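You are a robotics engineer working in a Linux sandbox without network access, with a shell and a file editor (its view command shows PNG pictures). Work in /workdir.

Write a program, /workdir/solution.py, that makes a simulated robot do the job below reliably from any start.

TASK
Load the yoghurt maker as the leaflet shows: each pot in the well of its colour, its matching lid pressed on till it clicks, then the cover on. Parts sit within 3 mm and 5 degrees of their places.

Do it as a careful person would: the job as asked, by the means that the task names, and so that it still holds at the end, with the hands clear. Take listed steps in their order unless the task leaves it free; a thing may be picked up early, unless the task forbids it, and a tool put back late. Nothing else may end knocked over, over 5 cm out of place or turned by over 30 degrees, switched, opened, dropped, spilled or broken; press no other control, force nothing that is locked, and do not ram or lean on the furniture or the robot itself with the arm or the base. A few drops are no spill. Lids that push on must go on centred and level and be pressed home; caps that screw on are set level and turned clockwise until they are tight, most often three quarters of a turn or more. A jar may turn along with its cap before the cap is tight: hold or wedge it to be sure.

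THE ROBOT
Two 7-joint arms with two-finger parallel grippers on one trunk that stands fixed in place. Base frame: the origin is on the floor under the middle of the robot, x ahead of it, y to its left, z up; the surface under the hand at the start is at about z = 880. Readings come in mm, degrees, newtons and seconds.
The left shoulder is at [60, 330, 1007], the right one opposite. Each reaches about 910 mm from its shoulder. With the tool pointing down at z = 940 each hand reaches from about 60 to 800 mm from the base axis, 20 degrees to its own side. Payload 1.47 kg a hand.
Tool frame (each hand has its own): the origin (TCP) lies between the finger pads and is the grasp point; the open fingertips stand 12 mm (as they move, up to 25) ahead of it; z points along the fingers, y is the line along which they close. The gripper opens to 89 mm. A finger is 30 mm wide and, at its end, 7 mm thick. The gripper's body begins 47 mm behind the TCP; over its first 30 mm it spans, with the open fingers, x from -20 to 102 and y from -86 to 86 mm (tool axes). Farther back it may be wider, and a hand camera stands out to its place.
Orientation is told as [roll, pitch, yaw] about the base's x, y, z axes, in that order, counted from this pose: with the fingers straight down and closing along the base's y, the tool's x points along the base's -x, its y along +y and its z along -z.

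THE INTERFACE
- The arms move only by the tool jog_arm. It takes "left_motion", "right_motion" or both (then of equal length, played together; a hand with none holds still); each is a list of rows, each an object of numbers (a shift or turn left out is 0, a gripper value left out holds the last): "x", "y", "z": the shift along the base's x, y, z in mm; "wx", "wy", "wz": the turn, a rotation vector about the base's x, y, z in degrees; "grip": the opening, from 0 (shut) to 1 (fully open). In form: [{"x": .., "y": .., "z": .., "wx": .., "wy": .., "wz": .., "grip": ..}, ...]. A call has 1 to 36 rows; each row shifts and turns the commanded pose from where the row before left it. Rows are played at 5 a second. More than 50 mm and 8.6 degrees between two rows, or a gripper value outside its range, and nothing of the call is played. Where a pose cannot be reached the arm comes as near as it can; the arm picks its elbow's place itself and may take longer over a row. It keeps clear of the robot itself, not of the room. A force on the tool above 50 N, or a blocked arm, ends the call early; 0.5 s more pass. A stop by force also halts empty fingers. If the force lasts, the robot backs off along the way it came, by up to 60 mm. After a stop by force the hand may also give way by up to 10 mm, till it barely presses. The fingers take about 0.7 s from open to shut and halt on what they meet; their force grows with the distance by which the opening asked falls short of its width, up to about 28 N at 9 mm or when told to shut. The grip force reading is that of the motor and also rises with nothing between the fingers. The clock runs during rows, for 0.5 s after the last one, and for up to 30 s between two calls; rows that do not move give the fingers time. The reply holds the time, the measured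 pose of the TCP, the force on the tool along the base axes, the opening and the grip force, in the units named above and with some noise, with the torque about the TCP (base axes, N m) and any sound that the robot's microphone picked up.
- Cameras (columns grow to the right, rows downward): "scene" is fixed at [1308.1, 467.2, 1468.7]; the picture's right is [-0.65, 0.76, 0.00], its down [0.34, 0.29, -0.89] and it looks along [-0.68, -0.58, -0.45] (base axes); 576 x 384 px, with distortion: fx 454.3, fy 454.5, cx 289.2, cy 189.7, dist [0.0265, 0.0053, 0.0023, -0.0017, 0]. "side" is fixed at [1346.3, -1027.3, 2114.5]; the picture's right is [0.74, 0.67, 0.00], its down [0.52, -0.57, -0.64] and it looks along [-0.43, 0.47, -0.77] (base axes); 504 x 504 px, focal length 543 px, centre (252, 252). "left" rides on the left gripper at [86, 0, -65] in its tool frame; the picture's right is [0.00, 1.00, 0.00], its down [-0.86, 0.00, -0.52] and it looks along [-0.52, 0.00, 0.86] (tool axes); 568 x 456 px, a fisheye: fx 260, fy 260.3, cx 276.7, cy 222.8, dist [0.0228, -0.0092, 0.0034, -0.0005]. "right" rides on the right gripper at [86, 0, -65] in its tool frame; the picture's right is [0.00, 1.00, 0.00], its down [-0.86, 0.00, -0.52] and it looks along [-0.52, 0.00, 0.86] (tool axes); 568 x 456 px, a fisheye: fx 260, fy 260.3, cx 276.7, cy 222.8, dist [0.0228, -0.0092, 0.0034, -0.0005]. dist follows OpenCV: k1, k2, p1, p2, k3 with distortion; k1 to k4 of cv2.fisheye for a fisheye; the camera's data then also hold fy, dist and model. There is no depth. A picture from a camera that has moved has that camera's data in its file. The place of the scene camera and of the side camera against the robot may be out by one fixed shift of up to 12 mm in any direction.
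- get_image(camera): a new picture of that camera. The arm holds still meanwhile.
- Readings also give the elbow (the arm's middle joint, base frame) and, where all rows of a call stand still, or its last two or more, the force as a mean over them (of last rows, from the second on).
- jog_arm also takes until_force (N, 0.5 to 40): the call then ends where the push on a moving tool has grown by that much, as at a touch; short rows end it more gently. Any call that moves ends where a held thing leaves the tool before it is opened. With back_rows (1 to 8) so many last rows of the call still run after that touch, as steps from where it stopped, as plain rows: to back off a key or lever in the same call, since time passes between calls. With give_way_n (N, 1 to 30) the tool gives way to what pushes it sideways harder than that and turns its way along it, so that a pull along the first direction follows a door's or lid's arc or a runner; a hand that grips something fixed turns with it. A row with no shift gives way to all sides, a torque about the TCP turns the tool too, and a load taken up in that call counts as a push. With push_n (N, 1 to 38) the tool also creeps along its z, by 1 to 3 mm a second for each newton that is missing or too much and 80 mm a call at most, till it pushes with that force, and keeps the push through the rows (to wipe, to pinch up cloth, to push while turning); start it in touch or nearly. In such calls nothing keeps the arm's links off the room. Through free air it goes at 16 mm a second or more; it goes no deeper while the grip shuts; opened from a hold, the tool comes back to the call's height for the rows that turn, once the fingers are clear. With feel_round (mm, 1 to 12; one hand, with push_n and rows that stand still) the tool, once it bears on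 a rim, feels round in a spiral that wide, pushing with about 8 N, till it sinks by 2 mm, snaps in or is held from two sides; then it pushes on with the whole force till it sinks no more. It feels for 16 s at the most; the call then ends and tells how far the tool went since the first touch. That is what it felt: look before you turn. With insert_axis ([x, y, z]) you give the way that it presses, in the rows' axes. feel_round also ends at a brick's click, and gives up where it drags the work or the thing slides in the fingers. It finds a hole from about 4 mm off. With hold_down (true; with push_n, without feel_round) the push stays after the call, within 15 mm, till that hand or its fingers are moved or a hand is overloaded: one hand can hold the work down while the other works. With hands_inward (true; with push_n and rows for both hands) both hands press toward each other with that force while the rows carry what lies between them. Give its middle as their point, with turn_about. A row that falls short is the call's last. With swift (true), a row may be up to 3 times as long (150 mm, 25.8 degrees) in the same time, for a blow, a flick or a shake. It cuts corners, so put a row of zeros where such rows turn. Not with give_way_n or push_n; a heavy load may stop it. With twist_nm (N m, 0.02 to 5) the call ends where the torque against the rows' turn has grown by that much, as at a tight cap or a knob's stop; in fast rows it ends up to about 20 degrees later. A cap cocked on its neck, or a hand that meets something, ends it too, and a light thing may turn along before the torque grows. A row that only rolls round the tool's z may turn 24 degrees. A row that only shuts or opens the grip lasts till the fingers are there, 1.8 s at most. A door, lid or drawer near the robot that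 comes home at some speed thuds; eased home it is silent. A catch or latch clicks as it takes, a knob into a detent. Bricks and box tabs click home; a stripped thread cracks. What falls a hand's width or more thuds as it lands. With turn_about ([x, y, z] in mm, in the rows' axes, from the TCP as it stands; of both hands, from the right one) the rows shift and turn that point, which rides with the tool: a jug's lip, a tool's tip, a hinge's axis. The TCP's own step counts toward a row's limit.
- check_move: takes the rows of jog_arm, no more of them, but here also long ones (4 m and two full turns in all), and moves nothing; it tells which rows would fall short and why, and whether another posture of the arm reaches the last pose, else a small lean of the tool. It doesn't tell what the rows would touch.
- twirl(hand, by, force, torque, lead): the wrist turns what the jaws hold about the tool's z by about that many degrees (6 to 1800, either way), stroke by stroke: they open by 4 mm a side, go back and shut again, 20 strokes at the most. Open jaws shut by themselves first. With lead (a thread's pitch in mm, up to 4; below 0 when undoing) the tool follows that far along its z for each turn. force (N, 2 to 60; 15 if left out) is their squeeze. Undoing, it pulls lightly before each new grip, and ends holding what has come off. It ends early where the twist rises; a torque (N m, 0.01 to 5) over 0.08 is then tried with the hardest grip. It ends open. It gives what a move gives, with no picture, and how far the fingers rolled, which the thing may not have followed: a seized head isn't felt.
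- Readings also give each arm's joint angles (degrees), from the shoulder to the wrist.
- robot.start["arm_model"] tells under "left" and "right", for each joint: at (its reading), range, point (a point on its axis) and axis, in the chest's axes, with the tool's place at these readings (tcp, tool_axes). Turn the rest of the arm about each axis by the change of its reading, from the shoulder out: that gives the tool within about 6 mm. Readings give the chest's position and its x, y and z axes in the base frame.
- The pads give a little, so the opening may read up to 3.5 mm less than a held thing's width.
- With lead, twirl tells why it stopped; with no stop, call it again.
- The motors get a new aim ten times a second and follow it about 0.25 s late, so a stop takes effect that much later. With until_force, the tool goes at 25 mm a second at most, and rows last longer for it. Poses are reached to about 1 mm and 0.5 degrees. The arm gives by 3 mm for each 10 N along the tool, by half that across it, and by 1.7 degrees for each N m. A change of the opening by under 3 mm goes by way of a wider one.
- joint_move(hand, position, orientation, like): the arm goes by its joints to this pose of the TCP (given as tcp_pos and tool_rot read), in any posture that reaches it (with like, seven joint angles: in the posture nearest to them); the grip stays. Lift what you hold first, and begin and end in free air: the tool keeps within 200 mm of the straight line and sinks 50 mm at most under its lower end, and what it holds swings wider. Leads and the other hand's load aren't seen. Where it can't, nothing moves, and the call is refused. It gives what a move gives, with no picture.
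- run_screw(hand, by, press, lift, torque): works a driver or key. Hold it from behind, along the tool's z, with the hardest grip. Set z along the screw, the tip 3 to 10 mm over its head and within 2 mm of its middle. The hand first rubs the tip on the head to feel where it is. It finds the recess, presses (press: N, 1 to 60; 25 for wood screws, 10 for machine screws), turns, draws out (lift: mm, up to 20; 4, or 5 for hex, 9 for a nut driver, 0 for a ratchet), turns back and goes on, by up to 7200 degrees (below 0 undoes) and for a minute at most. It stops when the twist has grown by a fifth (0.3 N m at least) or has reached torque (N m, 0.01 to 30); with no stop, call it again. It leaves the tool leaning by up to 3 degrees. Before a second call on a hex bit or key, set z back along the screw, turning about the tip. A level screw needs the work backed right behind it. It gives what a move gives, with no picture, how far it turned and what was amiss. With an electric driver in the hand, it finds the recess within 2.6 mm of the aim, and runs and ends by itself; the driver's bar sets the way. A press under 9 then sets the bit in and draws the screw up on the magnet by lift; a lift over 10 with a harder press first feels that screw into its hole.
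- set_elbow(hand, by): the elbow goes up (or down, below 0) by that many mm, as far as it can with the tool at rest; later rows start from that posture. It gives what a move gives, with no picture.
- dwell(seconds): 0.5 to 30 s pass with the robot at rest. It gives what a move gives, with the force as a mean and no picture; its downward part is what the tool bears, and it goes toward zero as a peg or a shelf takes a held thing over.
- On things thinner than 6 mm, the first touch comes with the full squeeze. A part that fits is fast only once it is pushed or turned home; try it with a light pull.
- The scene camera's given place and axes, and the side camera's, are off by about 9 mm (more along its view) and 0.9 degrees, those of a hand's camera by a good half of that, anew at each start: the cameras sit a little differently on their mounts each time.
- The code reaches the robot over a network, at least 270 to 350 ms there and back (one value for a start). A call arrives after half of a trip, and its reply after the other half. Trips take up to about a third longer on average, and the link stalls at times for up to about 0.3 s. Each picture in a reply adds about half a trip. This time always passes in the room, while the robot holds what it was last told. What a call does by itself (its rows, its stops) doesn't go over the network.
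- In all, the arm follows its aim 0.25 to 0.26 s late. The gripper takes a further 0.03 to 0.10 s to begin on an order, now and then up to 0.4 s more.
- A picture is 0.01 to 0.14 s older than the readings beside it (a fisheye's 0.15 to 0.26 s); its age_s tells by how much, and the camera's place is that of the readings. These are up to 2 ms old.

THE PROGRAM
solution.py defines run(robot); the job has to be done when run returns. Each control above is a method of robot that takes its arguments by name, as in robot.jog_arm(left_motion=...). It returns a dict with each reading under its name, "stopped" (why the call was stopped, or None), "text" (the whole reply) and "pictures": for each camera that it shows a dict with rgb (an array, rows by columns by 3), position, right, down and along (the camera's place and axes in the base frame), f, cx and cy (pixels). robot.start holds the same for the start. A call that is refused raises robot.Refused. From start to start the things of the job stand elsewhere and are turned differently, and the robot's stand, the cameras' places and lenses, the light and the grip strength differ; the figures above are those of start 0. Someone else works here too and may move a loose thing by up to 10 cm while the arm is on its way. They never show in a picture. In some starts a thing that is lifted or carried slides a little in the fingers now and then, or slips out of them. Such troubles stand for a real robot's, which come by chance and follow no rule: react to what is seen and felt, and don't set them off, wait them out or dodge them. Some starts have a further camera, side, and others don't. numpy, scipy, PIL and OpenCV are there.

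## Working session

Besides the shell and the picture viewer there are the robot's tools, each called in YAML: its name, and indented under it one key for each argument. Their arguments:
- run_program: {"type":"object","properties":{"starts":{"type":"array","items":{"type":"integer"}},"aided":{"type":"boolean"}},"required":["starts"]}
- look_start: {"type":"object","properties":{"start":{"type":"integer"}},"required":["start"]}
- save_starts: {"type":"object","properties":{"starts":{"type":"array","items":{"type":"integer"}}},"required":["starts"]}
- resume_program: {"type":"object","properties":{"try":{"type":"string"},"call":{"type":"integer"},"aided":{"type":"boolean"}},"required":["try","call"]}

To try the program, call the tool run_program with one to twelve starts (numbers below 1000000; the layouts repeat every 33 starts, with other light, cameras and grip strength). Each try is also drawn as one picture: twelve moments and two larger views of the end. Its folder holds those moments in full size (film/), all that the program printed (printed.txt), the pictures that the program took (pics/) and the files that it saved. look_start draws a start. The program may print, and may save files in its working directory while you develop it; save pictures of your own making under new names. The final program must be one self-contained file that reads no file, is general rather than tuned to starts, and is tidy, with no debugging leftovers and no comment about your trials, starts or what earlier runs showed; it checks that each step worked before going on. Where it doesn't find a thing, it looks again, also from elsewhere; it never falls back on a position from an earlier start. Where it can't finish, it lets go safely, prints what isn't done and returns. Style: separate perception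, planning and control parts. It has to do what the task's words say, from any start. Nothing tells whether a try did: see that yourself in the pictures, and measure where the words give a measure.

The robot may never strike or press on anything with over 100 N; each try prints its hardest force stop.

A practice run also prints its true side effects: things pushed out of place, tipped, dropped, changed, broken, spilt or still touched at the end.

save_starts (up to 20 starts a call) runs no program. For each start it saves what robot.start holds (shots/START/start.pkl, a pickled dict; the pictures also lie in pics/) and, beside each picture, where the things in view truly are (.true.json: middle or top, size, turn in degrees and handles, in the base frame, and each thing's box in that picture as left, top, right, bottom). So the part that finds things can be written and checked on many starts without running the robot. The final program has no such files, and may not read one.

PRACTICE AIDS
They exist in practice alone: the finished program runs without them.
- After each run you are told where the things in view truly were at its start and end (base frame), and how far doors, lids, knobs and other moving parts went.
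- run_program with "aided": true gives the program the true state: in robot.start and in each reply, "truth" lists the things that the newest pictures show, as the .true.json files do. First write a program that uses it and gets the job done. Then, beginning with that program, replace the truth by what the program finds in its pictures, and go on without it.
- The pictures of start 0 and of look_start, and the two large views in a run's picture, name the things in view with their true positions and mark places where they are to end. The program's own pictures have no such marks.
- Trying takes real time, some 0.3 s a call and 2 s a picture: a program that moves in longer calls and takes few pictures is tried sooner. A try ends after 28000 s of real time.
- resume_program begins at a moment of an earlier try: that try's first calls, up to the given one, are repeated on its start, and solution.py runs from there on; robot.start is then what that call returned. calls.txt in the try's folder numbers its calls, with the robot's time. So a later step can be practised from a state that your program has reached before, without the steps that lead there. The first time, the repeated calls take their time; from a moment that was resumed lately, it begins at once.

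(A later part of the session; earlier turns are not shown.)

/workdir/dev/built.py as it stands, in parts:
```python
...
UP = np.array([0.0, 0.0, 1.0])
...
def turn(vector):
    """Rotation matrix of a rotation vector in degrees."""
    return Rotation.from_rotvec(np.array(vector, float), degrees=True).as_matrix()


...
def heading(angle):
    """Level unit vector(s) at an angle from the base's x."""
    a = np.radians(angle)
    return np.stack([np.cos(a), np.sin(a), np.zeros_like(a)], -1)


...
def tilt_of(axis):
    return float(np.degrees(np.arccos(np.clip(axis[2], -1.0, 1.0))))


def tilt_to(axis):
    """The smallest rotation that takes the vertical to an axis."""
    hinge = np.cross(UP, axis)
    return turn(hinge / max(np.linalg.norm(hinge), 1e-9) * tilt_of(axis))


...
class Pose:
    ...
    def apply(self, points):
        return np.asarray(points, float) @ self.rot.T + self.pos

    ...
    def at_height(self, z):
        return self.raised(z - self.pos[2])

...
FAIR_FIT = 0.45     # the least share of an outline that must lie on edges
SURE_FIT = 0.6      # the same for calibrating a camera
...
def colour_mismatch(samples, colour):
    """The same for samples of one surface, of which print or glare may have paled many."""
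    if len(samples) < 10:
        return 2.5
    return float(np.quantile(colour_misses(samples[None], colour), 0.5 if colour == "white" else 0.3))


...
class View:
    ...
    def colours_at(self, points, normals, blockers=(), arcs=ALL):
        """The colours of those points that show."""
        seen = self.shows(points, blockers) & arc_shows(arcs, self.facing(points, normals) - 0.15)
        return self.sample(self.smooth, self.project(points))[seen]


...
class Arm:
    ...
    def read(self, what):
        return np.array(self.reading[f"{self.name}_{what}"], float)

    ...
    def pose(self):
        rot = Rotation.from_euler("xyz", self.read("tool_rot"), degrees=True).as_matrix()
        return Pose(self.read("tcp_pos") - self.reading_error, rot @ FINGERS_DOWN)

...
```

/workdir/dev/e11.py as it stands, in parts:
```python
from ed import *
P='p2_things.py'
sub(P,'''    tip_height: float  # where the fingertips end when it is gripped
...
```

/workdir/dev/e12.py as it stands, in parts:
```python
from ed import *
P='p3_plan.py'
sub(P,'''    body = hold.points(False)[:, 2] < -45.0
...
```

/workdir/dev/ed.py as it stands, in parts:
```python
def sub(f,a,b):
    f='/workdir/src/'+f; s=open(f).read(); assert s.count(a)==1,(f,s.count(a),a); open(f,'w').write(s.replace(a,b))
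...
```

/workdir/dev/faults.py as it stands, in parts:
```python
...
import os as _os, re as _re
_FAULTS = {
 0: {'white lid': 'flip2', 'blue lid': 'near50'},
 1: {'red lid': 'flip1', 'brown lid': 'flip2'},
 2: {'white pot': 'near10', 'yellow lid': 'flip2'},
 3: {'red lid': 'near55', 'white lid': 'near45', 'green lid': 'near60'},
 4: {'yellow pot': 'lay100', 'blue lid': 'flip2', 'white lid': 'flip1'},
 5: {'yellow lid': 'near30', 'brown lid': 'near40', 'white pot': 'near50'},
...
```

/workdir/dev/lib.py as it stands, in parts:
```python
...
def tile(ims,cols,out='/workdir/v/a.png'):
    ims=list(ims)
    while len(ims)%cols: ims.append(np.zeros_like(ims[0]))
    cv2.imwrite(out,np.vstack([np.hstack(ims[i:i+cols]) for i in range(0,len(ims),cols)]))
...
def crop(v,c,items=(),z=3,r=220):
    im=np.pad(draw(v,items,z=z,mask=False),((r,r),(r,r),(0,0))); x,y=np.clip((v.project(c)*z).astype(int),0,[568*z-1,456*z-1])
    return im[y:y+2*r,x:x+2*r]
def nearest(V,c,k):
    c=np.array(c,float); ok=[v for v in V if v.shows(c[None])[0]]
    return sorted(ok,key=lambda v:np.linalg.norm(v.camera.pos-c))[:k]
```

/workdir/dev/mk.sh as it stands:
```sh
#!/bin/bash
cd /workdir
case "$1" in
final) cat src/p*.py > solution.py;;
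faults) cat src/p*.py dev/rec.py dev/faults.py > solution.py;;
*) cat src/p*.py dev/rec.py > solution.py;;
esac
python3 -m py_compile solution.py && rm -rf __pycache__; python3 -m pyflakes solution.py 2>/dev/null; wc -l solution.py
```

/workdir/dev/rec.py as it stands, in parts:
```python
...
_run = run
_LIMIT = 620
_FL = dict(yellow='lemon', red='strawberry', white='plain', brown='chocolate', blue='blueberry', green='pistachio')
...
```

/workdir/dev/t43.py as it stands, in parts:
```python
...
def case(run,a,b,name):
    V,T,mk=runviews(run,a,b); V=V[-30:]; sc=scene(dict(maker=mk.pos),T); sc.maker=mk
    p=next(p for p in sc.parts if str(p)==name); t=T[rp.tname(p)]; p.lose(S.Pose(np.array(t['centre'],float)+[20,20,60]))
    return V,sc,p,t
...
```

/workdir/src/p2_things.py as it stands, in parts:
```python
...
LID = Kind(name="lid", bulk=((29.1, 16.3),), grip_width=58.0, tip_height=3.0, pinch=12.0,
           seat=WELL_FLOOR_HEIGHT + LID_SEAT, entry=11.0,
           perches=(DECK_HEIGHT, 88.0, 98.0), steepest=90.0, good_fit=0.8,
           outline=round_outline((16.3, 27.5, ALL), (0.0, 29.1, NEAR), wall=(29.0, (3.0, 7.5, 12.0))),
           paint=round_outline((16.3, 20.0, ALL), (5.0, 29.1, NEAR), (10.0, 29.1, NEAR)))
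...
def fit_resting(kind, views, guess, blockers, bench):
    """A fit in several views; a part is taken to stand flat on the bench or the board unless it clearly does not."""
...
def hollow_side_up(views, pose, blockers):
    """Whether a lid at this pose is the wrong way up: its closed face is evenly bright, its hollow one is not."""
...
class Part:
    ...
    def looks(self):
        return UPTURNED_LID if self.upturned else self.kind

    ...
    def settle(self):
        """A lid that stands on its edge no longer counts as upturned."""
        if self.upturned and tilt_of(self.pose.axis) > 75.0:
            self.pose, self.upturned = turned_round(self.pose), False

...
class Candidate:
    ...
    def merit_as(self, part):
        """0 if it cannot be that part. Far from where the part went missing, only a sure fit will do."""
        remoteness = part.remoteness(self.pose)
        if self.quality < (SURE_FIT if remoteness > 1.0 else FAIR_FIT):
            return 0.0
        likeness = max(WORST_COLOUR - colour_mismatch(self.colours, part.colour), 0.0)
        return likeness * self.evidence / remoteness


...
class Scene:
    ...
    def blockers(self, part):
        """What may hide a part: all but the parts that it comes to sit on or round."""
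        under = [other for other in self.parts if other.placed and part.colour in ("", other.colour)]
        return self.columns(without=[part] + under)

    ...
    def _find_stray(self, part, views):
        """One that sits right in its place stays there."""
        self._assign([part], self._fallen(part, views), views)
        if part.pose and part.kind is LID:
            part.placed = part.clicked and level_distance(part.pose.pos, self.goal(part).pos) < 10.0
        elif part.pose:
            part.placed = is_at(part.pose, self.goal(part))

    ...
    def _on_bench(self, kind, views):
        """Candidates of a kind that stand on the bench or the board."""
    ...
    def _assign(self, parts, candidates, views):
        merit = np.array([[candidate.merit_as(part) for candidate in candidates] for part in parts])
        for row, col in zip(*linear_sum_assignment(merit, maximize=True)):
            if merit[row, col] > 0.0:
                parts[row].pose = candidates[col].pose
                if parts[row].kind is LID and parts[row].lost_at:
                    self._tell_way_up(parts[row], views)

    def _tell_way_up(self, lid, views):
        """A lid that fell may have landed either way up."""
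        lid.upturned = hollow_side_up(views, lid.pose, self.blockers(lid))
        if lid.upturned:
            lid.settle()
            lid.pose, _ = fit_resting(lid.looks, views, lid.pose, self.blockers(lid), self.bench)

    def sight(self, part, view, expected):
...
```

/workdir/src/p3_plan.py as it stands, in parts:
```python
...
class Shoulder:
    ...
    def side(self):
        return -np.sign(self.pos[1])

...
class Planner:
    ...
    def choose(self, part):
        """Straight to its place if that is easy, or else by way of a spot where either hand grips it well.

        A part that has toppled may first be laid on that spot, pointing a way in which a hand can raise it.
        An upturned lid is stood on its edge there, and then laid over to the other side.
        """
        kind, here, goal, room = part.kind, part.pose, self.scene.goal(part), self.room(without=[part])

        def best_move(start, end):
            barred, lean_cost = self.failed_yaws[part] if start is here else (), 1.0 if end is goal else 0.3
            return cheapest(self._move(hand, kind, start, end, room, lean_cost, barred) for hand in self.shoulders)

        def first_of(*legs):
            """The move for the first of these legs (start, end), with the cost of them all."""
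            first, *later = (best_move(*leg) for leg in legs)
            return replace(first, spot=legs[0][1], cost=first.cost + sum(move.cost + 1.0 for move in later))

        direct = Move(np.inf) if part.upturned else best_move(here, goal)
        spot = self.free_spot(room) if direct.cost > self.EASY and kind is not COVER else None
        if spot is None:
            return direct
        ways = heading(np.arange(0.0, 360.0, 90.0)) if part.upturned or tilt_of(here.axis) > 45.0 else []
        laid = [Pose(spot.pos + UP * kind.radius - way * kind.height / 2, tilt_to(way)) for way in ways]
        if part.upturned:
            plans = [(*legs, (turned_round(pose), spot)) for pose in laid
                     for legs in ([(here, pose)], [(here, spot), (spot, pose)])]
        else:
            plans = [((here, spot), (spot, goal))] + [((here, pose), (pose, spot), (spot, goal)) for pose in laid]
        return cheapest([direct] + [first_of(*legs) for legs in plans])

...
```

```bash
cd /workdir/dev; cat ds.py; cat > t45.py <<'EOF'
from t43 import *
V,sc,p,t=case('026_start52',387,452,'brown lid')
print(t)
C=sc._on_bench(S.LID,V)
ims=[]
for c in C:
    print(c.pose.pos,S.tilt_of(c.pose.axis),c.quality,c.evidence,c.merit_as(p),S.colour_mismatch(c.colours,'brown'),len(c.colours))
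    for v in nearest(V,c.pose.pos,2): ims.append(crop(v,c.pose.pos,[(S.LID.outline,c.pose)]))
for v in nearest(V,t['centre'],2): ims.append(crop(v,np.array(t['centre'],float)))
tile(ims,3)
EOF
OMP_NUM_THREADS=1 timeout 300 python3 t45.py; python3 show.py 026_start52 379 386; python3 show.py 026_start42 258 269
```

```text
"""Data set of runs that still have pictures: survey views, close looks and in-hand looks, with truth."""
from lib import *
import replay as rp, re, os
def build(run):
    F=rp.Fake(run); txt=open(F.dir+'/fits.txt').read().split('\n'); cal=[l for l in txt if ' calib ' in l][-2:]
    mounts=dict(zip(('right','left'),[np.array(json.loads(re.search(r'\[.*?\]',l)[0])) for l in cal])); end=int(cal[1].split()[0])
    maker=np.array(re.findall(r'\[(.*?)\]',cal[0])[1].split(),float); V=[]; looks=[]
    marks={m[2]:m for m in pickle.load(open(F.dir+'/marks.pkl','rb'))} if os.path.exists(F.dir+'/marks.pkl') else {}
    fits={f['n']:f for f in pickle.load(open(F.dir+'/fits.pkl','rb'))}
    for n,l in enumerate(F.L):
        if l[0]!='get_image': continue
        h=l[1]['camera']; p=F.full(n)['pictures'][h]; p['rgb']=cv2.imencode('.png',p['rgb'])[1]
        if n<=end: V.append((p,88.7,mounts[h])); T=dict(F.truth)
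        elif n in marks: looks.append(dict(what=marks[n][0],part=marks[n][1]+' lid',n=n,view=(p,marks[n][4],mounts[h]),truth=dict(F.truth),expected=None))
        elif n in fits: looks.append(dict(what=fits[n]['what'].strip(),part=fits[n]['part'],n=n,view=(p,fits[n]['gap'],mounts[h]),truth=dict(F.truth),expected=fits[n]['expected']))
    pickle.dump(dict(views=V,truth=T,maker=maker,looks=looks),open(f'/workdir/dev/data/{run}.pkl','wb'))
def view(v): return S.View(dict(v[0],rgb=cv2.imdecode(v[0]['rgb'],1)),v[1],v[2])
def sets(pat='*'):
    for f in sorted(glob.glob(f'/workdir/dev/data/{pat}.pkl')): yield os.path.basename(f)[:-4],pickle.load(open(f,'rb'))
def scene(D,T=None):
    sc=S.Scene(S.Pose(D['maker']),{})
    for p in sc.parts:
        t=(T or D['truth']).get(rp.tname(p))
        if t: p.pose=S.Pose(np.array(t['centre'],float)-[0,0,p.kind.height/2-1.6]); p.placed=p.kind is not S.COVER and S.level_distance(p.pose.pos,D['maker'])<80 and t['centre'][2]<976
    return sc
if __name__=='__main__':
    for r in sys.argv[1:]: build(os.path.basename(r))
{'name': 'brown pot lid', 'centre': [384.0, -20.0, 909.0], 'size': [58.0, 58.0, 16.0], 'yaw': 93.0, 'tilt': 90, 'foot_top_z': [875.0, 943.0], 'n': 452}
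[ 830.13 -708.23  887.68] 23.765425757397697 0.6277533039647577 0.1563729682026562 0.0705659085885925 1.4278115034103394 547
379 pic right
380 793 r 22 d [-234.6   25.8    7.3] p [362.7   0.  960.7] e [-0.7  0.5 -1.7] [1.1, -37.8, -0.8] F [-0.1, 0.1, -0.2] g 56.2
381 pic right
382 797 r 9 d [ -1.7  -0.3 -39.8] p [362.    1.3 922.4] e [1.  1.6 1.5] [3.4, -38.2, 1.4] F [-0.6, 0.6, 0.2] g 56.2 5.0
383 799 r 9 d [ -0.3  -2.1 -13.9] p [361.6   0.1 916. ] e [-0.1  0.9  7.5] [3.8, -38.8, 1.5] F [-0.2, -0.1, 0.2] g 56.2 4.0 TOUCH
384 800 r 1 d [0 0 0] p [362.1  -0.8 916. ] e [ 0.5 -0.9  0. ] [3.8, -38.8, 1.5] F [-0.6, -0.1, -0.4] g 68.7
385 802 r 4 d [ 0.  0. 45.] p [362.   -0.9 960.2] e [-0.1 -0.1 -0.8] [3.9, -38.7, 1.5] F [0.1, 0.5, 0.4] g 68.7
386 pic right
258 pic left
259 531 l 19 d [-212.  -295.3    9.1] p [ 284.3 -110.5  964.3] e [-0.2  0.3  0.6] [-0.9, -37.8, 0.2] F [0.3, -0.7, 0.1] g 56.8
260 pic left
261 534 l 4 d [-2.3  1.3  0.5] p [ 281.8 -109.6  964.5] e [-0.2 -0.4 -0.3] [-1.4, -37.3, 5.4] F [-0.5, 0.9, 0.4] g 56.8
262 pic left
263 536 l 6 d [2.2 0.1 1.7] p [ 284.1 -109.2  966.7] e [0.1 0.3 0.5] [-1.2, -30.2, 4.9] F [0.6, 0.9, -0.7] g 56.8
264 pic left
265 540 l 9 d [ -0.8  -1.3 -39.9] p [ 283.4 -110.4  925.7] e [ 0.1  0.1 -1.1] [-3.1, -31.4, 3.2] F [-0.1, 0.3, 0.2] g 56.8 5.0
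266 541 l 8 d [ -0.9  -0.9 -12.5] p [ 283.2 -111.   921.4] e [0.7 0.3 8.2] [-3.2, -31.4, 3.2] F [0.8, 0.0, 0.7] g 56.8 4.0 TOUCH
267 543 l 1 d [0 0 0] p [ 283.1 -110.9  921.3] e [-0.1  0.1 -0.1] [-3.2, -31.4, 3.2] F [0.6, 0.8, -0.5] g 68.7
268 544 l 4 d [ 0.   0.  44.9] p [ 283.1 -111.4  966.2] e [ 0.  -0.5 -0. ] [-3.2, -31.4, 3.2] F [-0.5, -0.8, 0.2] g 68.7
269 pic left
```

View /workdir/v/a.png

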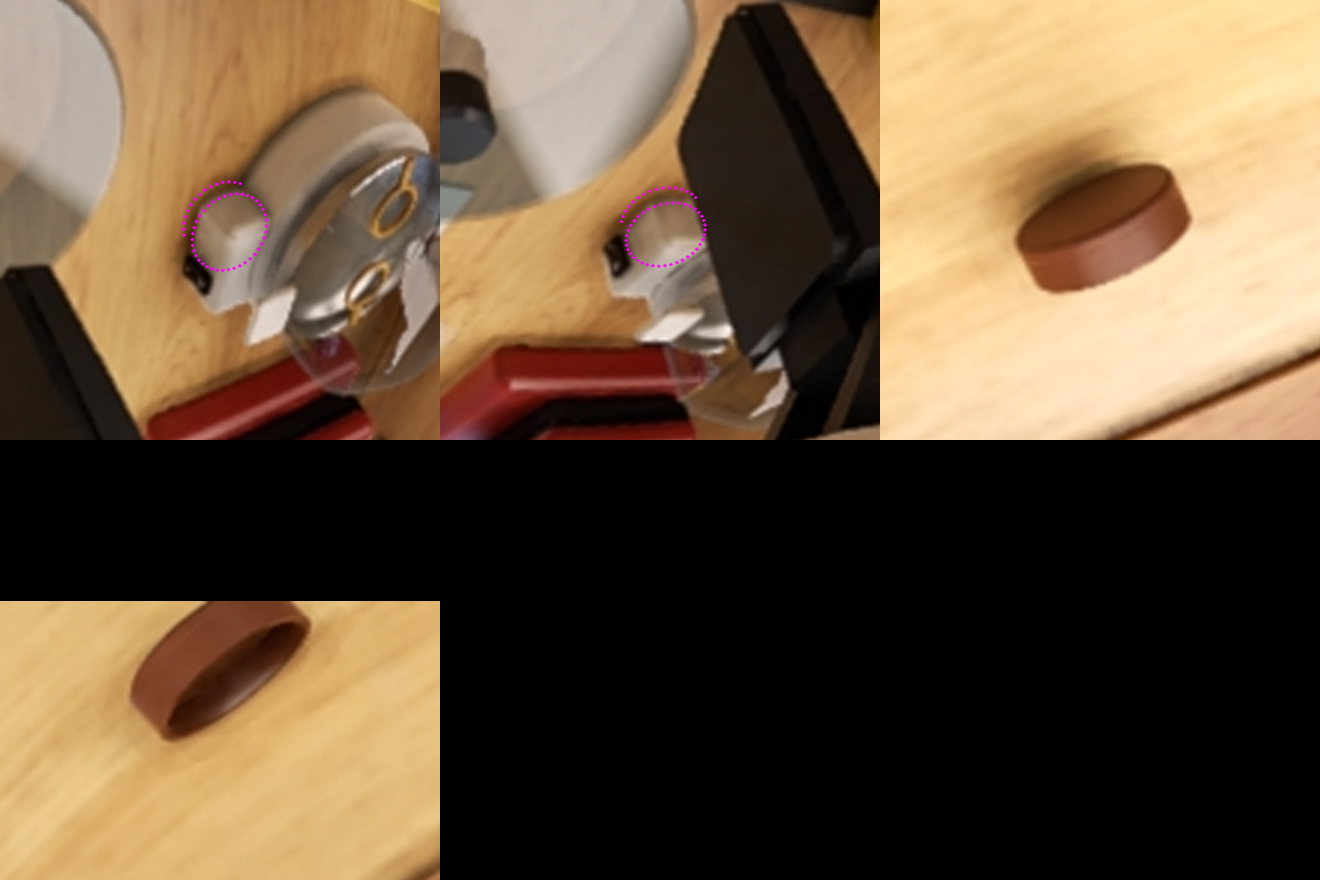

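```bash
cd /workdir; for s in 51 36 61 63; do echo == $s; cat runs/026_start$s/printed.txt | grep -v '^ ' | cut -c1-200; tail -16 runs/026_start$s/fits.txt | grep -v 'True $' | cut -c1-150; done; cd dev; cat > t46.py <<'EOF'
from t43 import *
import re
ims=[]
for run,name in (('026_start42','white lid'),('026_start51','yellow lid'),('026_start36','white lid'),('026_start52','brown lid'),('026_start61','red lid'),('026_start63','white pot')):
    txt=open(f'/workdir/runs/{run}/fits.txt').read()
    b,n=map(int,re.findall(r'(\d+) unseated (\d+)',txt)[-1])
    V,sc,p,t=case(run,b-int(2.2*n)-1,b,name)
    t0=time.time(); sc._find_stray(p,V)
    print(run,name,len(V),t['centre'],t['tilt'],'->',p.pose and (p.pose.apply([0,0,p.kind.height/2]),round(S.tilt_of(p.pose.axis)),p.pose.axis),p.upturned,round(time.time()-t0))
    for v in nearest(V,t['centre'],2): ims.append(crop(v,np.array(t['centre'],float),[(p.looks.outline,p.pose)] if p.pose else [],r=170))
tile(ims,4)
EOF
OMP_NUM_THREADS=1 timeout 550 python3 t46.py
```

```text
== 51
faults {'yellow lid': 'near30', 'brown lid': 'near40', 'white pot': 'near50'}
drop white pot near50 [-41.  28.  67.]
white pot: it slipped out of the fingers; looking again
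drop yellow lid near30 [-16.  23.  23.]
yellow lid: it slipped out of the fingers; looking again
Not in place: yellow lid, red lid, white lid, brown lid, blue lid, green lid, cover.
Traceback (most recent call last):
TypeError: can't multiply sequence by non-int of type 'numpy.bool'
real 906 cpu 125 MB 340
253   maker True q 0.85 [ 608.3 -229.2  881.3] 30.1
256   seat brown pot True off [ 0.6 -0.5 -0. ] False
259 sight brown pot OK q 0.77 d [-0.1 -0.4 -0. ] tilt 0.0/0 err [-0.1  0.3  1.2] col 1.7
259 plan yellow lid right cost 0.6 pitch 0  
261 sight yellow lid OK q 0.94 d [0.8 0.3 0. ] tilt 0.0/0 err [0.  0.7 1.5] col 0.0
266  hand yellow lid OK q 1.00 d [ 0.   0.1 -0.2] tilt 1.4/1 err [0.3 1.2 1. ] 
292   maker True q 0.82 [ 607.8 -229.4  881.3] 30.1
292 found 
     yellow lid: tilt 17.0/15 err [0.3 0.5 0.6] 
     red lid: tilt 13.8/15 err [-0.2 -0.3 -0.4] 
     white lid: tilt 0.0/0 err [0.4 0.4 1.4] 
     brown lid: tilt 0.0/0 err [-0.6  0.9  1.4] 
     blue lid: tilt 0.0/0 err [-0.4  0.3  1.4] 
     green lid: tilt 0.0/0 err [-0.6  0.3  1.4] 
     cover: tilt 0.0/0 err [-0.9 -0.   1.5]
292 unseated 10 []
== 36
faults {'yellow pot': 'lay100', 'blue lid': 'flip2', 'white lid': 'flip1'}
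laid yellow pot [320.  -10.  881.1]
yellow pot: laid down; looking again
brown pot: it slipped out of the fingers; looking again
brown pot: it slipped out of the fingers; looking again
flipping white lid
white lid: flipped on purpose; looking again
Not in place: white lid, brown lid, blue lid, green lid, cover.
Traceback (most recent call last):
TypeError: can't multiply sequence by non-int of type 'numpy.bool'
real 1411 cpu 231 MB 350
     cover: tilt 0.0/0 err [-0.9  0.2  1.3]
468 unseated 30 []
468 strays 
     white lid: tilt 90.5/90 err [-0.3  0.1 -0.1]False 
     brown lid: tilt 0.0/0 err [-0.4 -0.4  1.2]False 
     blue lid: tilt 0.0/0 err [-1.3  0.7  1.2]False 
     green lid: tilt 0.0/0 err [-0.5  0.2  1.2]False 
     cover: tilt 0.0/0 err [-0.9  0.2  1.3]False
== 61
faults {'red lid': 'near55', 'white lid': 'near45', 'green lid': 'near60'}
brown pot: it is not where it was; looking again
drop red lid near55 [-30.  45.  26.]
red lid: it slipped out of the fingers; looking again
Not in place: red lid, white lid, brown lid, blue lid, green lid, cover.
Traceback (most recent call last):
TypeError: can't multiply sequence by non-int of type 'numpy.bool'
real 1019 cpu 125 MB 344
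     cover: tilt 0.0/0 err [ 0.9 -0.5  1.2]
305 unseated 30 []
305 strays 
     red lid: tilt 2.0/180 err [0.4 0.  0.3]False 
     white lid: tilt 0.0/0 err [0.4 0.5 1.1]False 
     brown lid: tilt 12.3/12 err [0.3 0.6 1.1]False 
     blue lid: tilt 0.0/0 err [0.6 0.1 1.1]False 
     green lid: tilt 0.0/0 err [ 0.1 -0.2  1.1]False 
     cover: tilt 0.0/0 err [ 0.9 -0.5  1.2]False
== 63
faults {'white pot': 'near10', 'yellow lid': 'flip2'}
yellow pot: it slipped out of the fingers; looking again
white pot: it slipped out of the fingers; looking again
drop white pot near10 [-10.   7.  68.]
white pot: it slipped out of the fingers; looking again
Stopped: the white pot is lost or cannot be gripped where it is.
Not in place: white pot, brown pot, blue pot, green pot, yellow lid, red lid, white lid, brown lid, blue lid, green lid, cover.
real 922 cpu 157 MB 342
251 plan white pot left cost inf pitch 0  
273   maker True q 0.82 [ 608.6 -279.5  881.6] 30.1
273 found 
     white pot: tilt 61.1/60 err [-0.4  0.3  1.6] 
     brown pot: tilt 0.0/0 err [0.1 0.8 1.6] 
     blue pot: tilt 0.0/0 err [ 0.9 -0.7  1.6] 
     green pot: tilt 0.0/0 err [0.2 0.2 1.6] 
     yellow lid: tilt 0.0/0 err [0.3 0.5 1.7] 
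     red lid: tilt 11.6/13 err [0.8 0.2 0.5] 
     white lid: tilt 0.0/0 err [ 1.2 -0.5  1.7] 
     brown lid: tilt 0.0/0 err [0.8 0.1 1.7] 
     blue lid: tilt 0.0/0 err [0.4 0.2 1.7] 
     green lid: tilt 0.0/0 err [ 0.2 -0.   1.7] 
     cover: tilt 0.0/0 err [1.  0.  1.8]
273 unseated 10 []
273 plan white pot left cost inf pitch 0  
026_start42 white lid 10 [263.0, -117.0, 888.0] 180 -> None False 48
026_start51 yellow lid 10 [684.0, -98.0, 895.0] 15 -> (array([684.3 , -97.32, 895.57]), 15, array([-0.02, -0.25,  0.97])) False 45
026_start36 white lid 30 [323.0, -34.0, 909.0] 90 -> (array([322.65, -33.87, 908.9 ]), 90, array([ 0.99, -0.14, -0.01])) False 43
026_start52 brown lid 30 [384.0, -20.0, 909.0] 90 -> (array([383.55, -20.48, 909.95]), 90, array([-1.  , -0.07, -0.  ])) False 38
026_start61 red lid 30 [594.0, -233.0, 932.0] 180 -> (array([ 594.39, -232.96,  932.31]), 2, array([-0.02, -0.03,  1.  ])) True 41
026_start63 white pot 11 [619.0, -358.0, 945.0] 60 -> (array([ 619.28, -357.56,  946.47]), 62, array([ 0.73, -0.49,  0.48])) False 56
```

View /workdir/v/a.png

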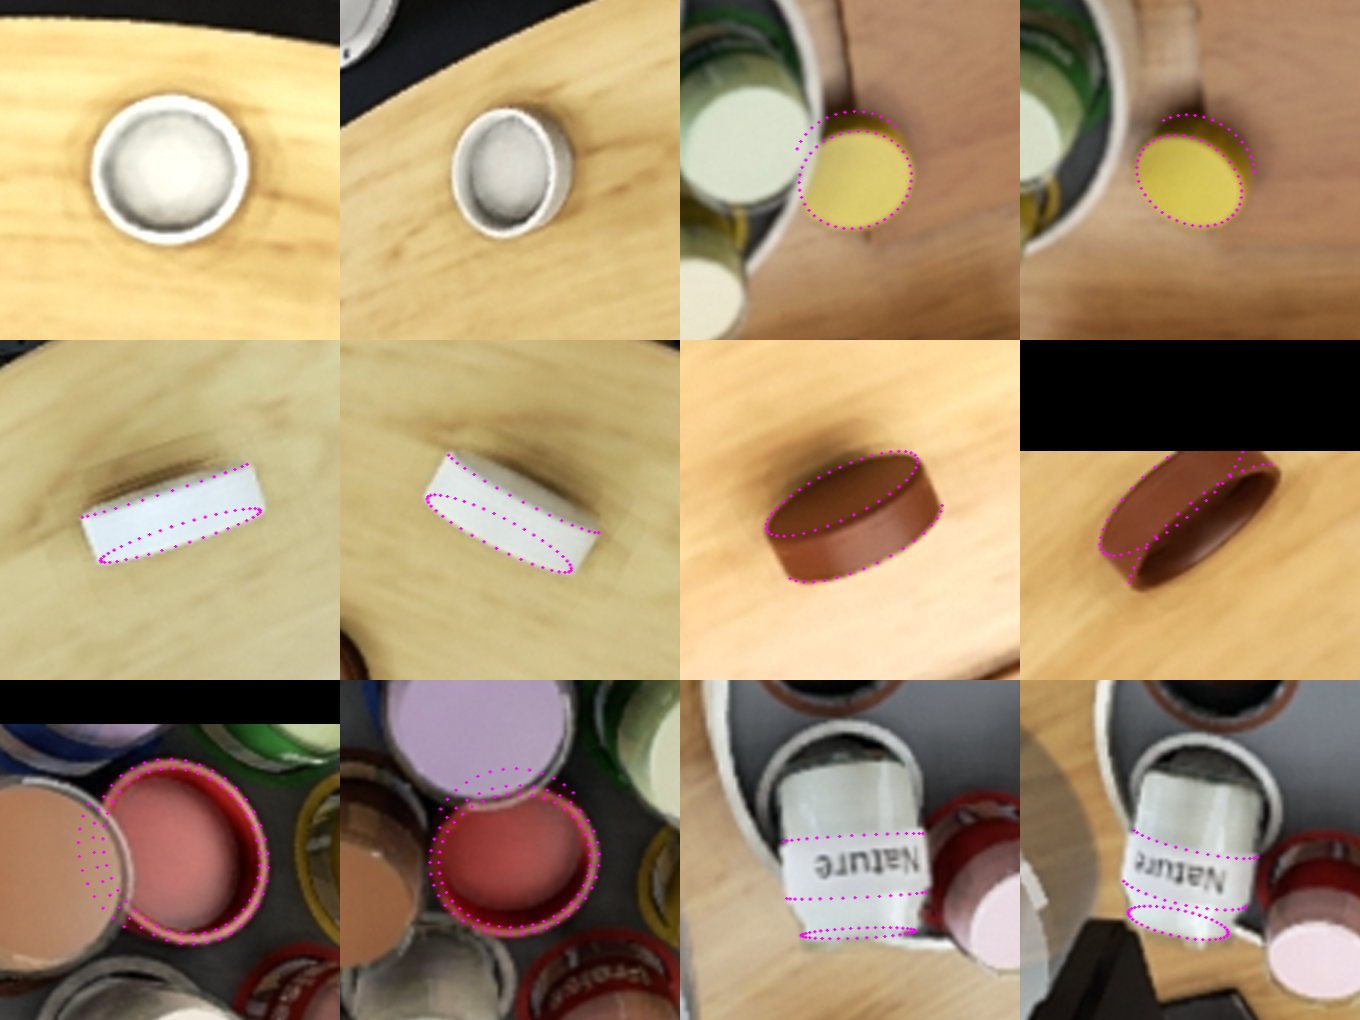

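```bash
cd /workdir/dev; cat t44.py; cat > t47.py <<'EOF'
from t43 import *
V,sc,p,t=case('026_start42',271,294,'white lid')
C=sc._on_bench(S.LID,V)
for c in C: print(c.pose.pos,S.tilt_of(c.pose.axis),c.quality,c.evidence,c.merit_as(p))
def ratios(V,pose,bl):
    out=[]
    for v in V:
        b=v.colours_at(pose.apply(S.LID_FACE+S.UP*S.LID.height),pose.axis,bl,S.NEAR).sum(-1)
        if len(b)>.7*len(S.LID_FACE): q=np.quantile(b,(.03,.1,.9)); out.append((q[0]/q[2],q[1]/q[2]))
    return np.array(out).T
print(ratios(V,C[0].pose,sc.blockers(p)))
true=S.Pose(np.array([263,-117,881.2]))
print(ratios(V,true,sc.blockers(p)))
for k in (S.LID,S.UPTURNED_LID):
  for g in (C[0].pose,true):
    f,q=S.fit_resting(k,V,g,sc.blockers(p),sc.bench); print(f.pos,q)
sc._assign([p],C,V); print(p.upturned,p.pose)
EOF
OMP_NUM_THREADS=1 timeout 550 python3 t47.py; ls data
```

```text
from ds import *
from t43 import case
FACE=S.round_outline(*[(16.3,r,S.ALL) for r in (6.,15.,20.,23.)]).points
def turned(p): return S.Pose(p.apply(S.UP*16.3),S.tilt_to(-p.axis))
def even(V,pose,bl):
    out=[]
    for side,z in ((1,16.3),(-1,0.)):
        P=pose.apply(FACE*[1,1,0]+[0,0,z]); o=[]
        for v in V:
            f=v.facing(pose.pos,side*pose.axis); c=v.colours_at(P,side*pose.axis,bl,S.NEAR)
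            if len(c)>.7*len(P):
                b=c.sum(1); o.append((f,np.quantile(b,.1)/np.quantile(b,.9),np.linalg.norm(v.camera.pos-pose.pos)))
        out.append(np.array(o).reshape(-1,3))
    return out
def brief(o): return f'n {len(o)} med {np.median(o[:,1]):.2f} wmean {np.average(o[:,1],weights=o[:,0]/o[:,2]**2):.2f} range {o[:,1].min():.2f} {o[:,1].max():.2f}' if len(o) else '-'
if __name__=='__main__':
  R=[]
  for run,D in sets():
    V=[view(v) for v in D['views']]; sc=scene(D)
    for p in sc.parts:
        if p.kind is S.LID and p.pose:
            bl=sc.columns(without=[p]); pose,q=S.fit_resting(S.LID,V,p.pose,bl,sc.bench); o=even(V,pose,bl)[0]; R.append((np.median(o[:,1]),run,p.colour,brief(o)))
            t=D['truth'][rp.tname(p)]['tilt']
            if abs(S.tilt_of(pose.axis)-t)>2.5: print('tilt',run,p,S.tilt_of(pose.axis),t)
  for r in sorted(R)[:5]: print(r[1:])
  for c in (('025_start35',438,458,'green lid'),('025_start35',568,639,'green lid'),('025_start71',215,282,'white lid'),('025_start79',225,291,'red lid')):
    V,sc,p,t=case(*c); sc._assign([p],sc._on_bench(S.LID,V)); how='bench'
    if p.pose is None: sc._assign([p],sc._fallen(p,V)); how='fallen'
    bl=sc.columns(without=[p]+sc.under(p))
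    print(c,how,t['tilt'],round(S.tilt_of(p.pose.axis)),p.pose.axis,p.pose.apply([0,0,8.15])-t['centre'],S.fit_shifted(S.LID,V,p.pose,bl)[1],'\n    ',*map(brief,even(V,p.pose,bl)))
[ 263.01 -116.28  886.38] 17.886001614091857 0.7407407407407407 0.4782523145579328 1.364117617394574
[650.85 369.35 886.36] 18.06344854250404 0.45219638242894056 0.16986452232934865 0.0
[ 828.45 -652.13  889.15] 19.71579584812933 0.48372093023255813 0.08800667544139976 0.0
[[0.43 0.55]
 [0.56 0.66]]
[[0.41 0.45]
 [0.56 0.63]]
[ 263.1  -116.31  886.23] 0.7339449541284404
[ 262.95 -116.27  886.36] 0.7339449541284404
[ 261.92 -114.98  890.2 ] 0.5771428571428572
[ 262.66 -117.12  881.2 ] 0.7542857142857143
True Pose(pos=array([ 261.92, -114.98,  890.2 ]), rot=array([[ 1.,  0.,  0.],
       [ 0.,  1., -0.],
       [-0.,  0.,  1.]]))
007_start1.pkl
007_start10.pkl
007_start12.pkl
007_start19.pkl
007_start27.pkl
007_start3.pkl
022_start97.pkl
024_start55.pkl
024_start56.pkl
024_start62.pkl
024_start64.pkl
024_start70.pkl
024_start71.pkl
024_start76.pkl
024_start79.pkl
025_start35.pkl
025_start55.pkl
025_start56.pkl
025_start62.pkl
025_start71.pkl
025_start76.pkl
025_start79.pkl
025_start97.pkl
```

```bash
cd /workdir/dev; python3 - <<'EOF'
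from ed import *
sub('p2_things.py','''        lid.upturned = hollow_side_up(views, lid.pose, self.blockers(lid))
        if lid.upturned:
            lid.settle()
            lid.pose, _ = fit_resting(lid.looks, views, lid.pose, self.blockers(lid), self.bench)
''','''        blockers = self.blockers(lid)
        lid.upturned = hollow_side_up(views, lid.pose, blockers)
        if lid.upturned:
            lid.settle()
            guesses = lid.pose, Pose(lid.pose.apply(UP * LID.height / 2)).at_height(self.bench)
            fits = [fit_resting(lid.looks, views, guess, blockers, self.bench) for guess in guesses]
            lid.pose, _ = max(fits, key=lambda fit: fit[1])
''')
sub('p2_things.py','''        """0 if it cannot be that part. Far from where the part went missing, only a sure fit will do."""
        remoteness = part.remoteness(self.pose)
        if self.quality < (SURE_FIT if remoteness > 1.0 else FAIR_FIT):
''','''        """0 if it cannot be that part. The farther from where the part went missing, the surer the fit must be."""
        remoteness = part.remoteness(self.pose)
        if self.quality < np.interp(remoteness, (1.0, 1.1, 4.0), (FAIR_FIT, SURE_FIT, part.kind.good_fit)):
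''')
sub('p3_plan.py','''        An upturned lid is stood on its edge there, and then laid over to the other side.
''','''        An upturned lid is stood on its edge there, leaning away from its heavy face, and then laid over.
''')
sub('p3_plan.py','''        ways = heading(np.arange(0.0, 360.0, 90.0)) if part.upturned or tilt_of(here.axis) > 45.0 else []
        laid = [Pose(spot.pos + UP * kind.radius - way * kind.height / 2, tilt_to(way)) for way in ways]
''','''        hinges = heading(np.arange(0.0, 360.0, 90.0)) if part.upturned or tilt_of(here.axis) > 45.0 else []
        laid = [Pose(spot.pos + UP * kind.radius, turn(hinge * (96.0 if part.upturned else 90.0)))
                * Pose(-UP * kind.height / 2) for hinge in hinges]
''')
EOF
cat mock.py | head -80; FLIP=flat OMP_NUM_THREADS=1 timeout 500 python3 mock.py 0 3 9 2>&1 | tail -20
```

```text
"""Kinematic mock with true perception: checks reach, joint stops and clearance of whole plans."""
import sys,time,os; sys.path.insert(0,'/workdir/dev')
from lib import *
from ik import Chain
from t_plan import world,FL
class Mock:
    class Refused(Exception): pass
    def __init__(s,n):
        d,T=load(n); s.T=T; s.d=d; s.C={h:Chain(d['arm_model'][h],np.array(d['chest position'])) for h in ('left','right')}
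        s.q={h:np.radians(d[h+'_joint angles']) for h in s.C}; s.gap={h:88.9 for h in s.C}; s.cmd={h:s.C[h].fk(s.q[h])[:2] for h in s.C}
        s.start=dict(s.reply(),**{k:d[k] for k in ('arm_model','chest position','chest axes')}); s.calls=0; s.rows=0; s.worst={}; s.job=None; s.elb=0
        s.obst=[(n,t) for n,t in T.items() if 'yoghurt' not in n and 'pot lid' not in n and 'size' in t]
    def reply(s,stopped=None,**k):
        r=dict(stopped=stopped,text='',clock=0,**k)
        for h in s.C:
            p,R,P,_=s.C[h].fk(s.q[h]); r[h+'_tcp_pos']=p; r[h+'_tool_rot']=Rot.from_matrix(R@S.FINGERS_DOWN).as_euler('xyz',degrees=True)
            r[h+'_joint angles']=np.degrees(s.q[h]); r[h+'_finger_gap']=s.gap[h]; r[h+'_wrist_force']=[0,0,0]; r[h+'_gripper_force']=20
        return r
    def note(s,k,v,what=''):
        if k not in s.worst or v<s.worst[k][0]: s.worst[k]=(round(float(v)),what,s.calls)
    def set_elbow(s,hand,by):
        s.calls+=1; s.elb+=1; s.q[hand]=s.C[hand].elbow_up(s.q[hand]); return s.reply()
    def jog_arm(s,until_force=None,**k):
        h='left' if 'left_motion' in k else 'right'; s.calls+=1; C=s.C[h]; arm=s.job.arms[h]; rows=k[h+'_motion']; assert 1<=len(rows)<=36
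        for r in rows:
            d=np.array([r.get(a,0) for a in 'xyz']); w=np.array([r.get('w'+a,0) for a in 'xyz']); assert np.linalg.norm(d)<=50 and np.linalg.norm(w)<=8.6,(d,w); s.rows+=1
            if 'grip' in r: s.gap[h]=r['grip']*88.9 if r['grip'] else s.part.kind.grip_width
            p,R=s.cmd[h]
            for _ in range(2): p=p+d/2; R=S.turn(w/2)@R; s.q[h]=C.step(s.q[h],p,R)
            s.cmd[h]=p,R; fp,fR,P,_=C.fk(s.q[h]); tool=S.Pose(fp,fR)
            m=np.degrees(np.minimum(s.q[h]-C.lim[:,0],C.lim[:,1]-s.q[h])); s.note('joint',m.min(),f'{h[0]}J{m.argmin()+1}'); s.note('miss',-np.linalg.norm(fp-p)); s.note('elbow z',P[3][2]); s.note('J6',np.degrees(s.q[h][5]))
            pts=arm.hold.points(True) if arm.hold else S.gripper_points(s.gap[h],S.fingertip_lead(s.gap[h])); pts=tool.apply(pts)
            for n,t in s.obst:
                l=np.abs((pts-t['centre'])@S.turn([0,0,t.get('yaw',0)]))-np.array(t['size'])/2; s.note('thing',np.linalg.norm(np.maximum(l,0),axis=1).min(),n)
            if s.job.scene and np.linalg.norm(d[:2])>3: s.note('travel',s.job.planner.room([s.part] if arm.hold or until_force else []).clearance(pts),str(s.part))
            if until_force and arm.hold:
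                foot=arm.hold.part_in(tool).pos; sc=s.job.scene
                inside=S.level_distance(foot,sc.maker.pos)<100; floor=sc.goal(s.part).pos[2] if inside else 880+28.2*(S.tilt_of(arm.load.axis)>60)
                if foot[2]<floor:
                    s.cmd[h]=p+[0,0,floor-foot[2]],R; s.q[h]=C.step(s.q[h],*s.cmd[h]); return s.reply('touch',**(dict(heard=['snap']) if inside and until_force>10 else {}))
        return s.reply()
def simulate(n):
    M=Mock(n); c,wells,P,T=world(n); M.part=None; out=[]
    if os.environ.get('LIE'):
        rng=np.random.default_rng(n); key=(S.POT,'yellow'); way=S.heading(rng.uniform(0,360)); others=[(p.pos,k[0].radius) for k,p in P.items() if k!=key]+[(c,112)]
        if os.environ['LIE']=='bench':
            while True:
                f=rng.uniform(.2,.9); mid=P[key].pos*f+c*(1-f)+np.r_[rng.uniform(-60,60,2),0]; mid[2]=880+28.2
                if all(S.level_distance(mid,p)>r+48 for p,r in others): break
            R=S.tilt_to(way); P[key]=S.Pose(mid-36*way,R)
        else:
            key=(S.POT,rng.choice(S.COLOURS)); R=S.turn(50*way); P[key]=S.Pose(wells[key[1]]+[0,0,48]-R[:,2]*[14,14,0],R)
        print('  askew',key[1],P[key].pos,P[key].axis)
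    flip=os.environ.get('FLIP')
    if flip:
        rng=np.random.default_rng(n); key=(S.LID,'yellow'); way=S.heading(rng.uniform(0,360)); others=[(p.pos,k[0].radius) for k,p in P.items() if k!=key and k[0] is not S.POT]+[(c,112)]
        while True:
            f=rng.uniform(.2,.9); mid=P[key].pos*f+c*(1-f)+np.r_[rng.uniform(-100,100,2),0]
            if all(S.level_distance(mid,p)>r+35 for p,r in others): break
        mid[2]=880; P[key]=S.Pose(mid) if flip=='flat' else S.Pose(mid+29.1*S.UP-8*way,S.tilt_to(way)); print('  lid',mid,S.level_distance(mid,c))
    class V:
        def __init__(s,pic=None,gap=0,mount=None,tool=None): s.tool=tool; s.picture=None; s.gap=0
        def mounted(s,m): return s
    S.View=V; S.Arm.look=lambda a:V(tool=a.pose); mk=S.Pose(c)
    S.search_maker=lambda *a:mk; S.calibrate=lambda *a:(np.zeros(6),mk,1.); S.well_colours=lambda *a:{k:w-c for k,w in wells.items()}
    def find(sc,views):
        for p in sc.parts:
            if p.pose is None: p.pose=P[p.kind,p.colour or None]; p.upturned=flip=='flat' and str(p)=='yellow lid'
        sc.spots=S.Grid(S.HANDOVER_AREA,10).points(880).reshape(-1,3); b=T.get('board'); sc.bare_reach=np.clip(np.min([p.pose.pos[0] for p in sc.parts if p.pose.pos[2]>885]+[600])-50-sc.spots[:,0],0,100)
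    S.Scene.find_parts=find; S.Scene.unseated=lambda *a:[]; S.Scene.find_maker=S.Scene.track_maker=lambda *a,**k:True
    S.Scene.sight=lambda sc,part,v,e:e; S.print=lambda *a:out.append(a[0]); S.sight_in_hand=lambda k,v,e:e
    def choose(pl,part,*a):
        m=CH(pl,part,*a); M.part=part
        if not m.hold: return m
        pit=round(S.yaw_and_lean(m.hold.tool.rot)[1][1])
        if (m.spot or pit or m.cost>3 or m.hand=='left') and (not flip or str(part)=='yellow lid'): out.append(f"{part.kind.name[0]}{part.colour[:3]}{'>' if m.spot else ':'}{m.hand[0]}{pit or ''}({m.cost:.1f})")
        return m
    S.Planner.choose=choose
    job=M.job=S.Job(M)
    try: job.run(); res='done'
  lid [691.63 -18.84 880.  ] 186.13137003701206
0 done 276 calls 28 elbow 1854 rows joint=23/rJ7@10 miss=0@276 elbow z=1157@229 J6=17@146 thing=18/citrus press@192 travel=10/cover@271
  lid [653.04 -80.56 880.  ] 249.48929536552336
3 done 239 calls 15 elbow 1672 rows joint=18/rJ7@4 miss=0@239 elbow z=1151@148 J6=25@164 travel=10/cover@234
  lid [327.91 -67.26 880.  ] 323.9397008672356
9 done 251 calls 18 elbow 1671 rows joint=20/rJ7@148 miss=0@251 elbow z=1179@191 J6=22@152 travel=10/cover@246
```

```bash
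cd /workdir/dev; V=1 FLIP=flat OMP_NUM_THREADS=1 timeout 500 python3 mock.py 0 3 9 14 19 2>&1 | tail -20; python3 - <<'EOF'
import re
s=open('/workdir/dev/faults.py').read()
s=re.sub(r"_FAULTS = \{.*?\n\}", """_FAULTS = {
 0: {'white lid': 'flip2', 'green lid': 'flip2'},
 1: {'red lid': 'flip2', 'brown lid': 'flip2'},
 2: {'yellow lid': 'flip2', 'blue lid': 'flip1'},
 3: {'yellow lid': 'near30', 'brown lid': 'near70', 'green lid': 'mid'},
}""", s, flags=re.S)
open('/workdir/dev/faults.py','w').write(s)
EOF
grep -n "def faulty_set_down" -A6 faults.py; df -h /workdir | tail -1
```

```text
  lid [691.63 -18.84 880.  ] 186.13137003701206
0 done 276 calls 28 elbow 1854 rows joint=23/rJ7@10 miss=0@276 elbow z=1157@229 J6=17@146 thing=18/citrus press@192 travel=10/cover@271 lyel>r56(18.8) lyel>l-32(7.7)
  lid [653.04 -80.56 880.  ] 249.48929536552336
3 done 239 calls 15 elbow 1672 rows joint=18/rJ7@4 miss=0@239 elbow z=1151@148 J6=25@164 travel=10/cover@234 lyel>l56(18.2) lyel>r-32(7.8) lyel:r-4(0.7)
  lid [327.91 -67.26 880.  ] 323.9397008672356
9 done 251 calls 18 elbow 1671 rows joint=20/rJ7@148 miss=0@251 elbow z=1179@191 J6=22@152 travel=10/cover@246 lyel>r56(18.1) lyel>r-32(7.7)
  lid [ 638.51 -138.33  880.  ] 173.29583640318836
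14 done 241 calls 20 elbow 1592 rows joint=16/lJ7@144 miss=0@241 elbow z=1168@133 J6=32@149 travel=10/cover@236 lyel>l56(18.3) lyel>l-32(7.5)
  lid [ 377.89 -133.91  880.  ] 272.56908903280555
19 done 247 calls 16 elbow 1634 rows joint=18/rJ7@212 miss=0@247 elbow z=1175@187 J6=24@157 travel=10/cover@242 lyel>r56(18.2) lyel>r-32(7.6)
53:    def faulty_set_down(job, arm, part, spot):
54-        try: set_down(job, arm, part, spot)
55-        except Trouble: fake.pop(part, 0); raise
56-        if part in fake and not part.upturned and (fake[part] == 1 or tilt_of(spot.axis) < 45): del fake[part]; raise Trouble('flipped on purpose')
57-    lose = Part.lose
58-    def faulty_lose(p, near): fake.pop(p, 0); lose(p, near)
59-    Part.looks, Part.lose = property(lambda p: UPTURNED_LID if p.upturned != (p in fake) else p.kind), faulty_lose
/dev/vda        252G  3.3G   78G   4% /
```

```bash
cd /workdir; sed -i 's/^_LIMIT = 620/_LIMIT = 760/' dev/rec.py; rm -rf /tmp/fault_*; dev/mk.sh faults; awk 'length>120' src/p*.py
```

```text
1804 solution.py
```

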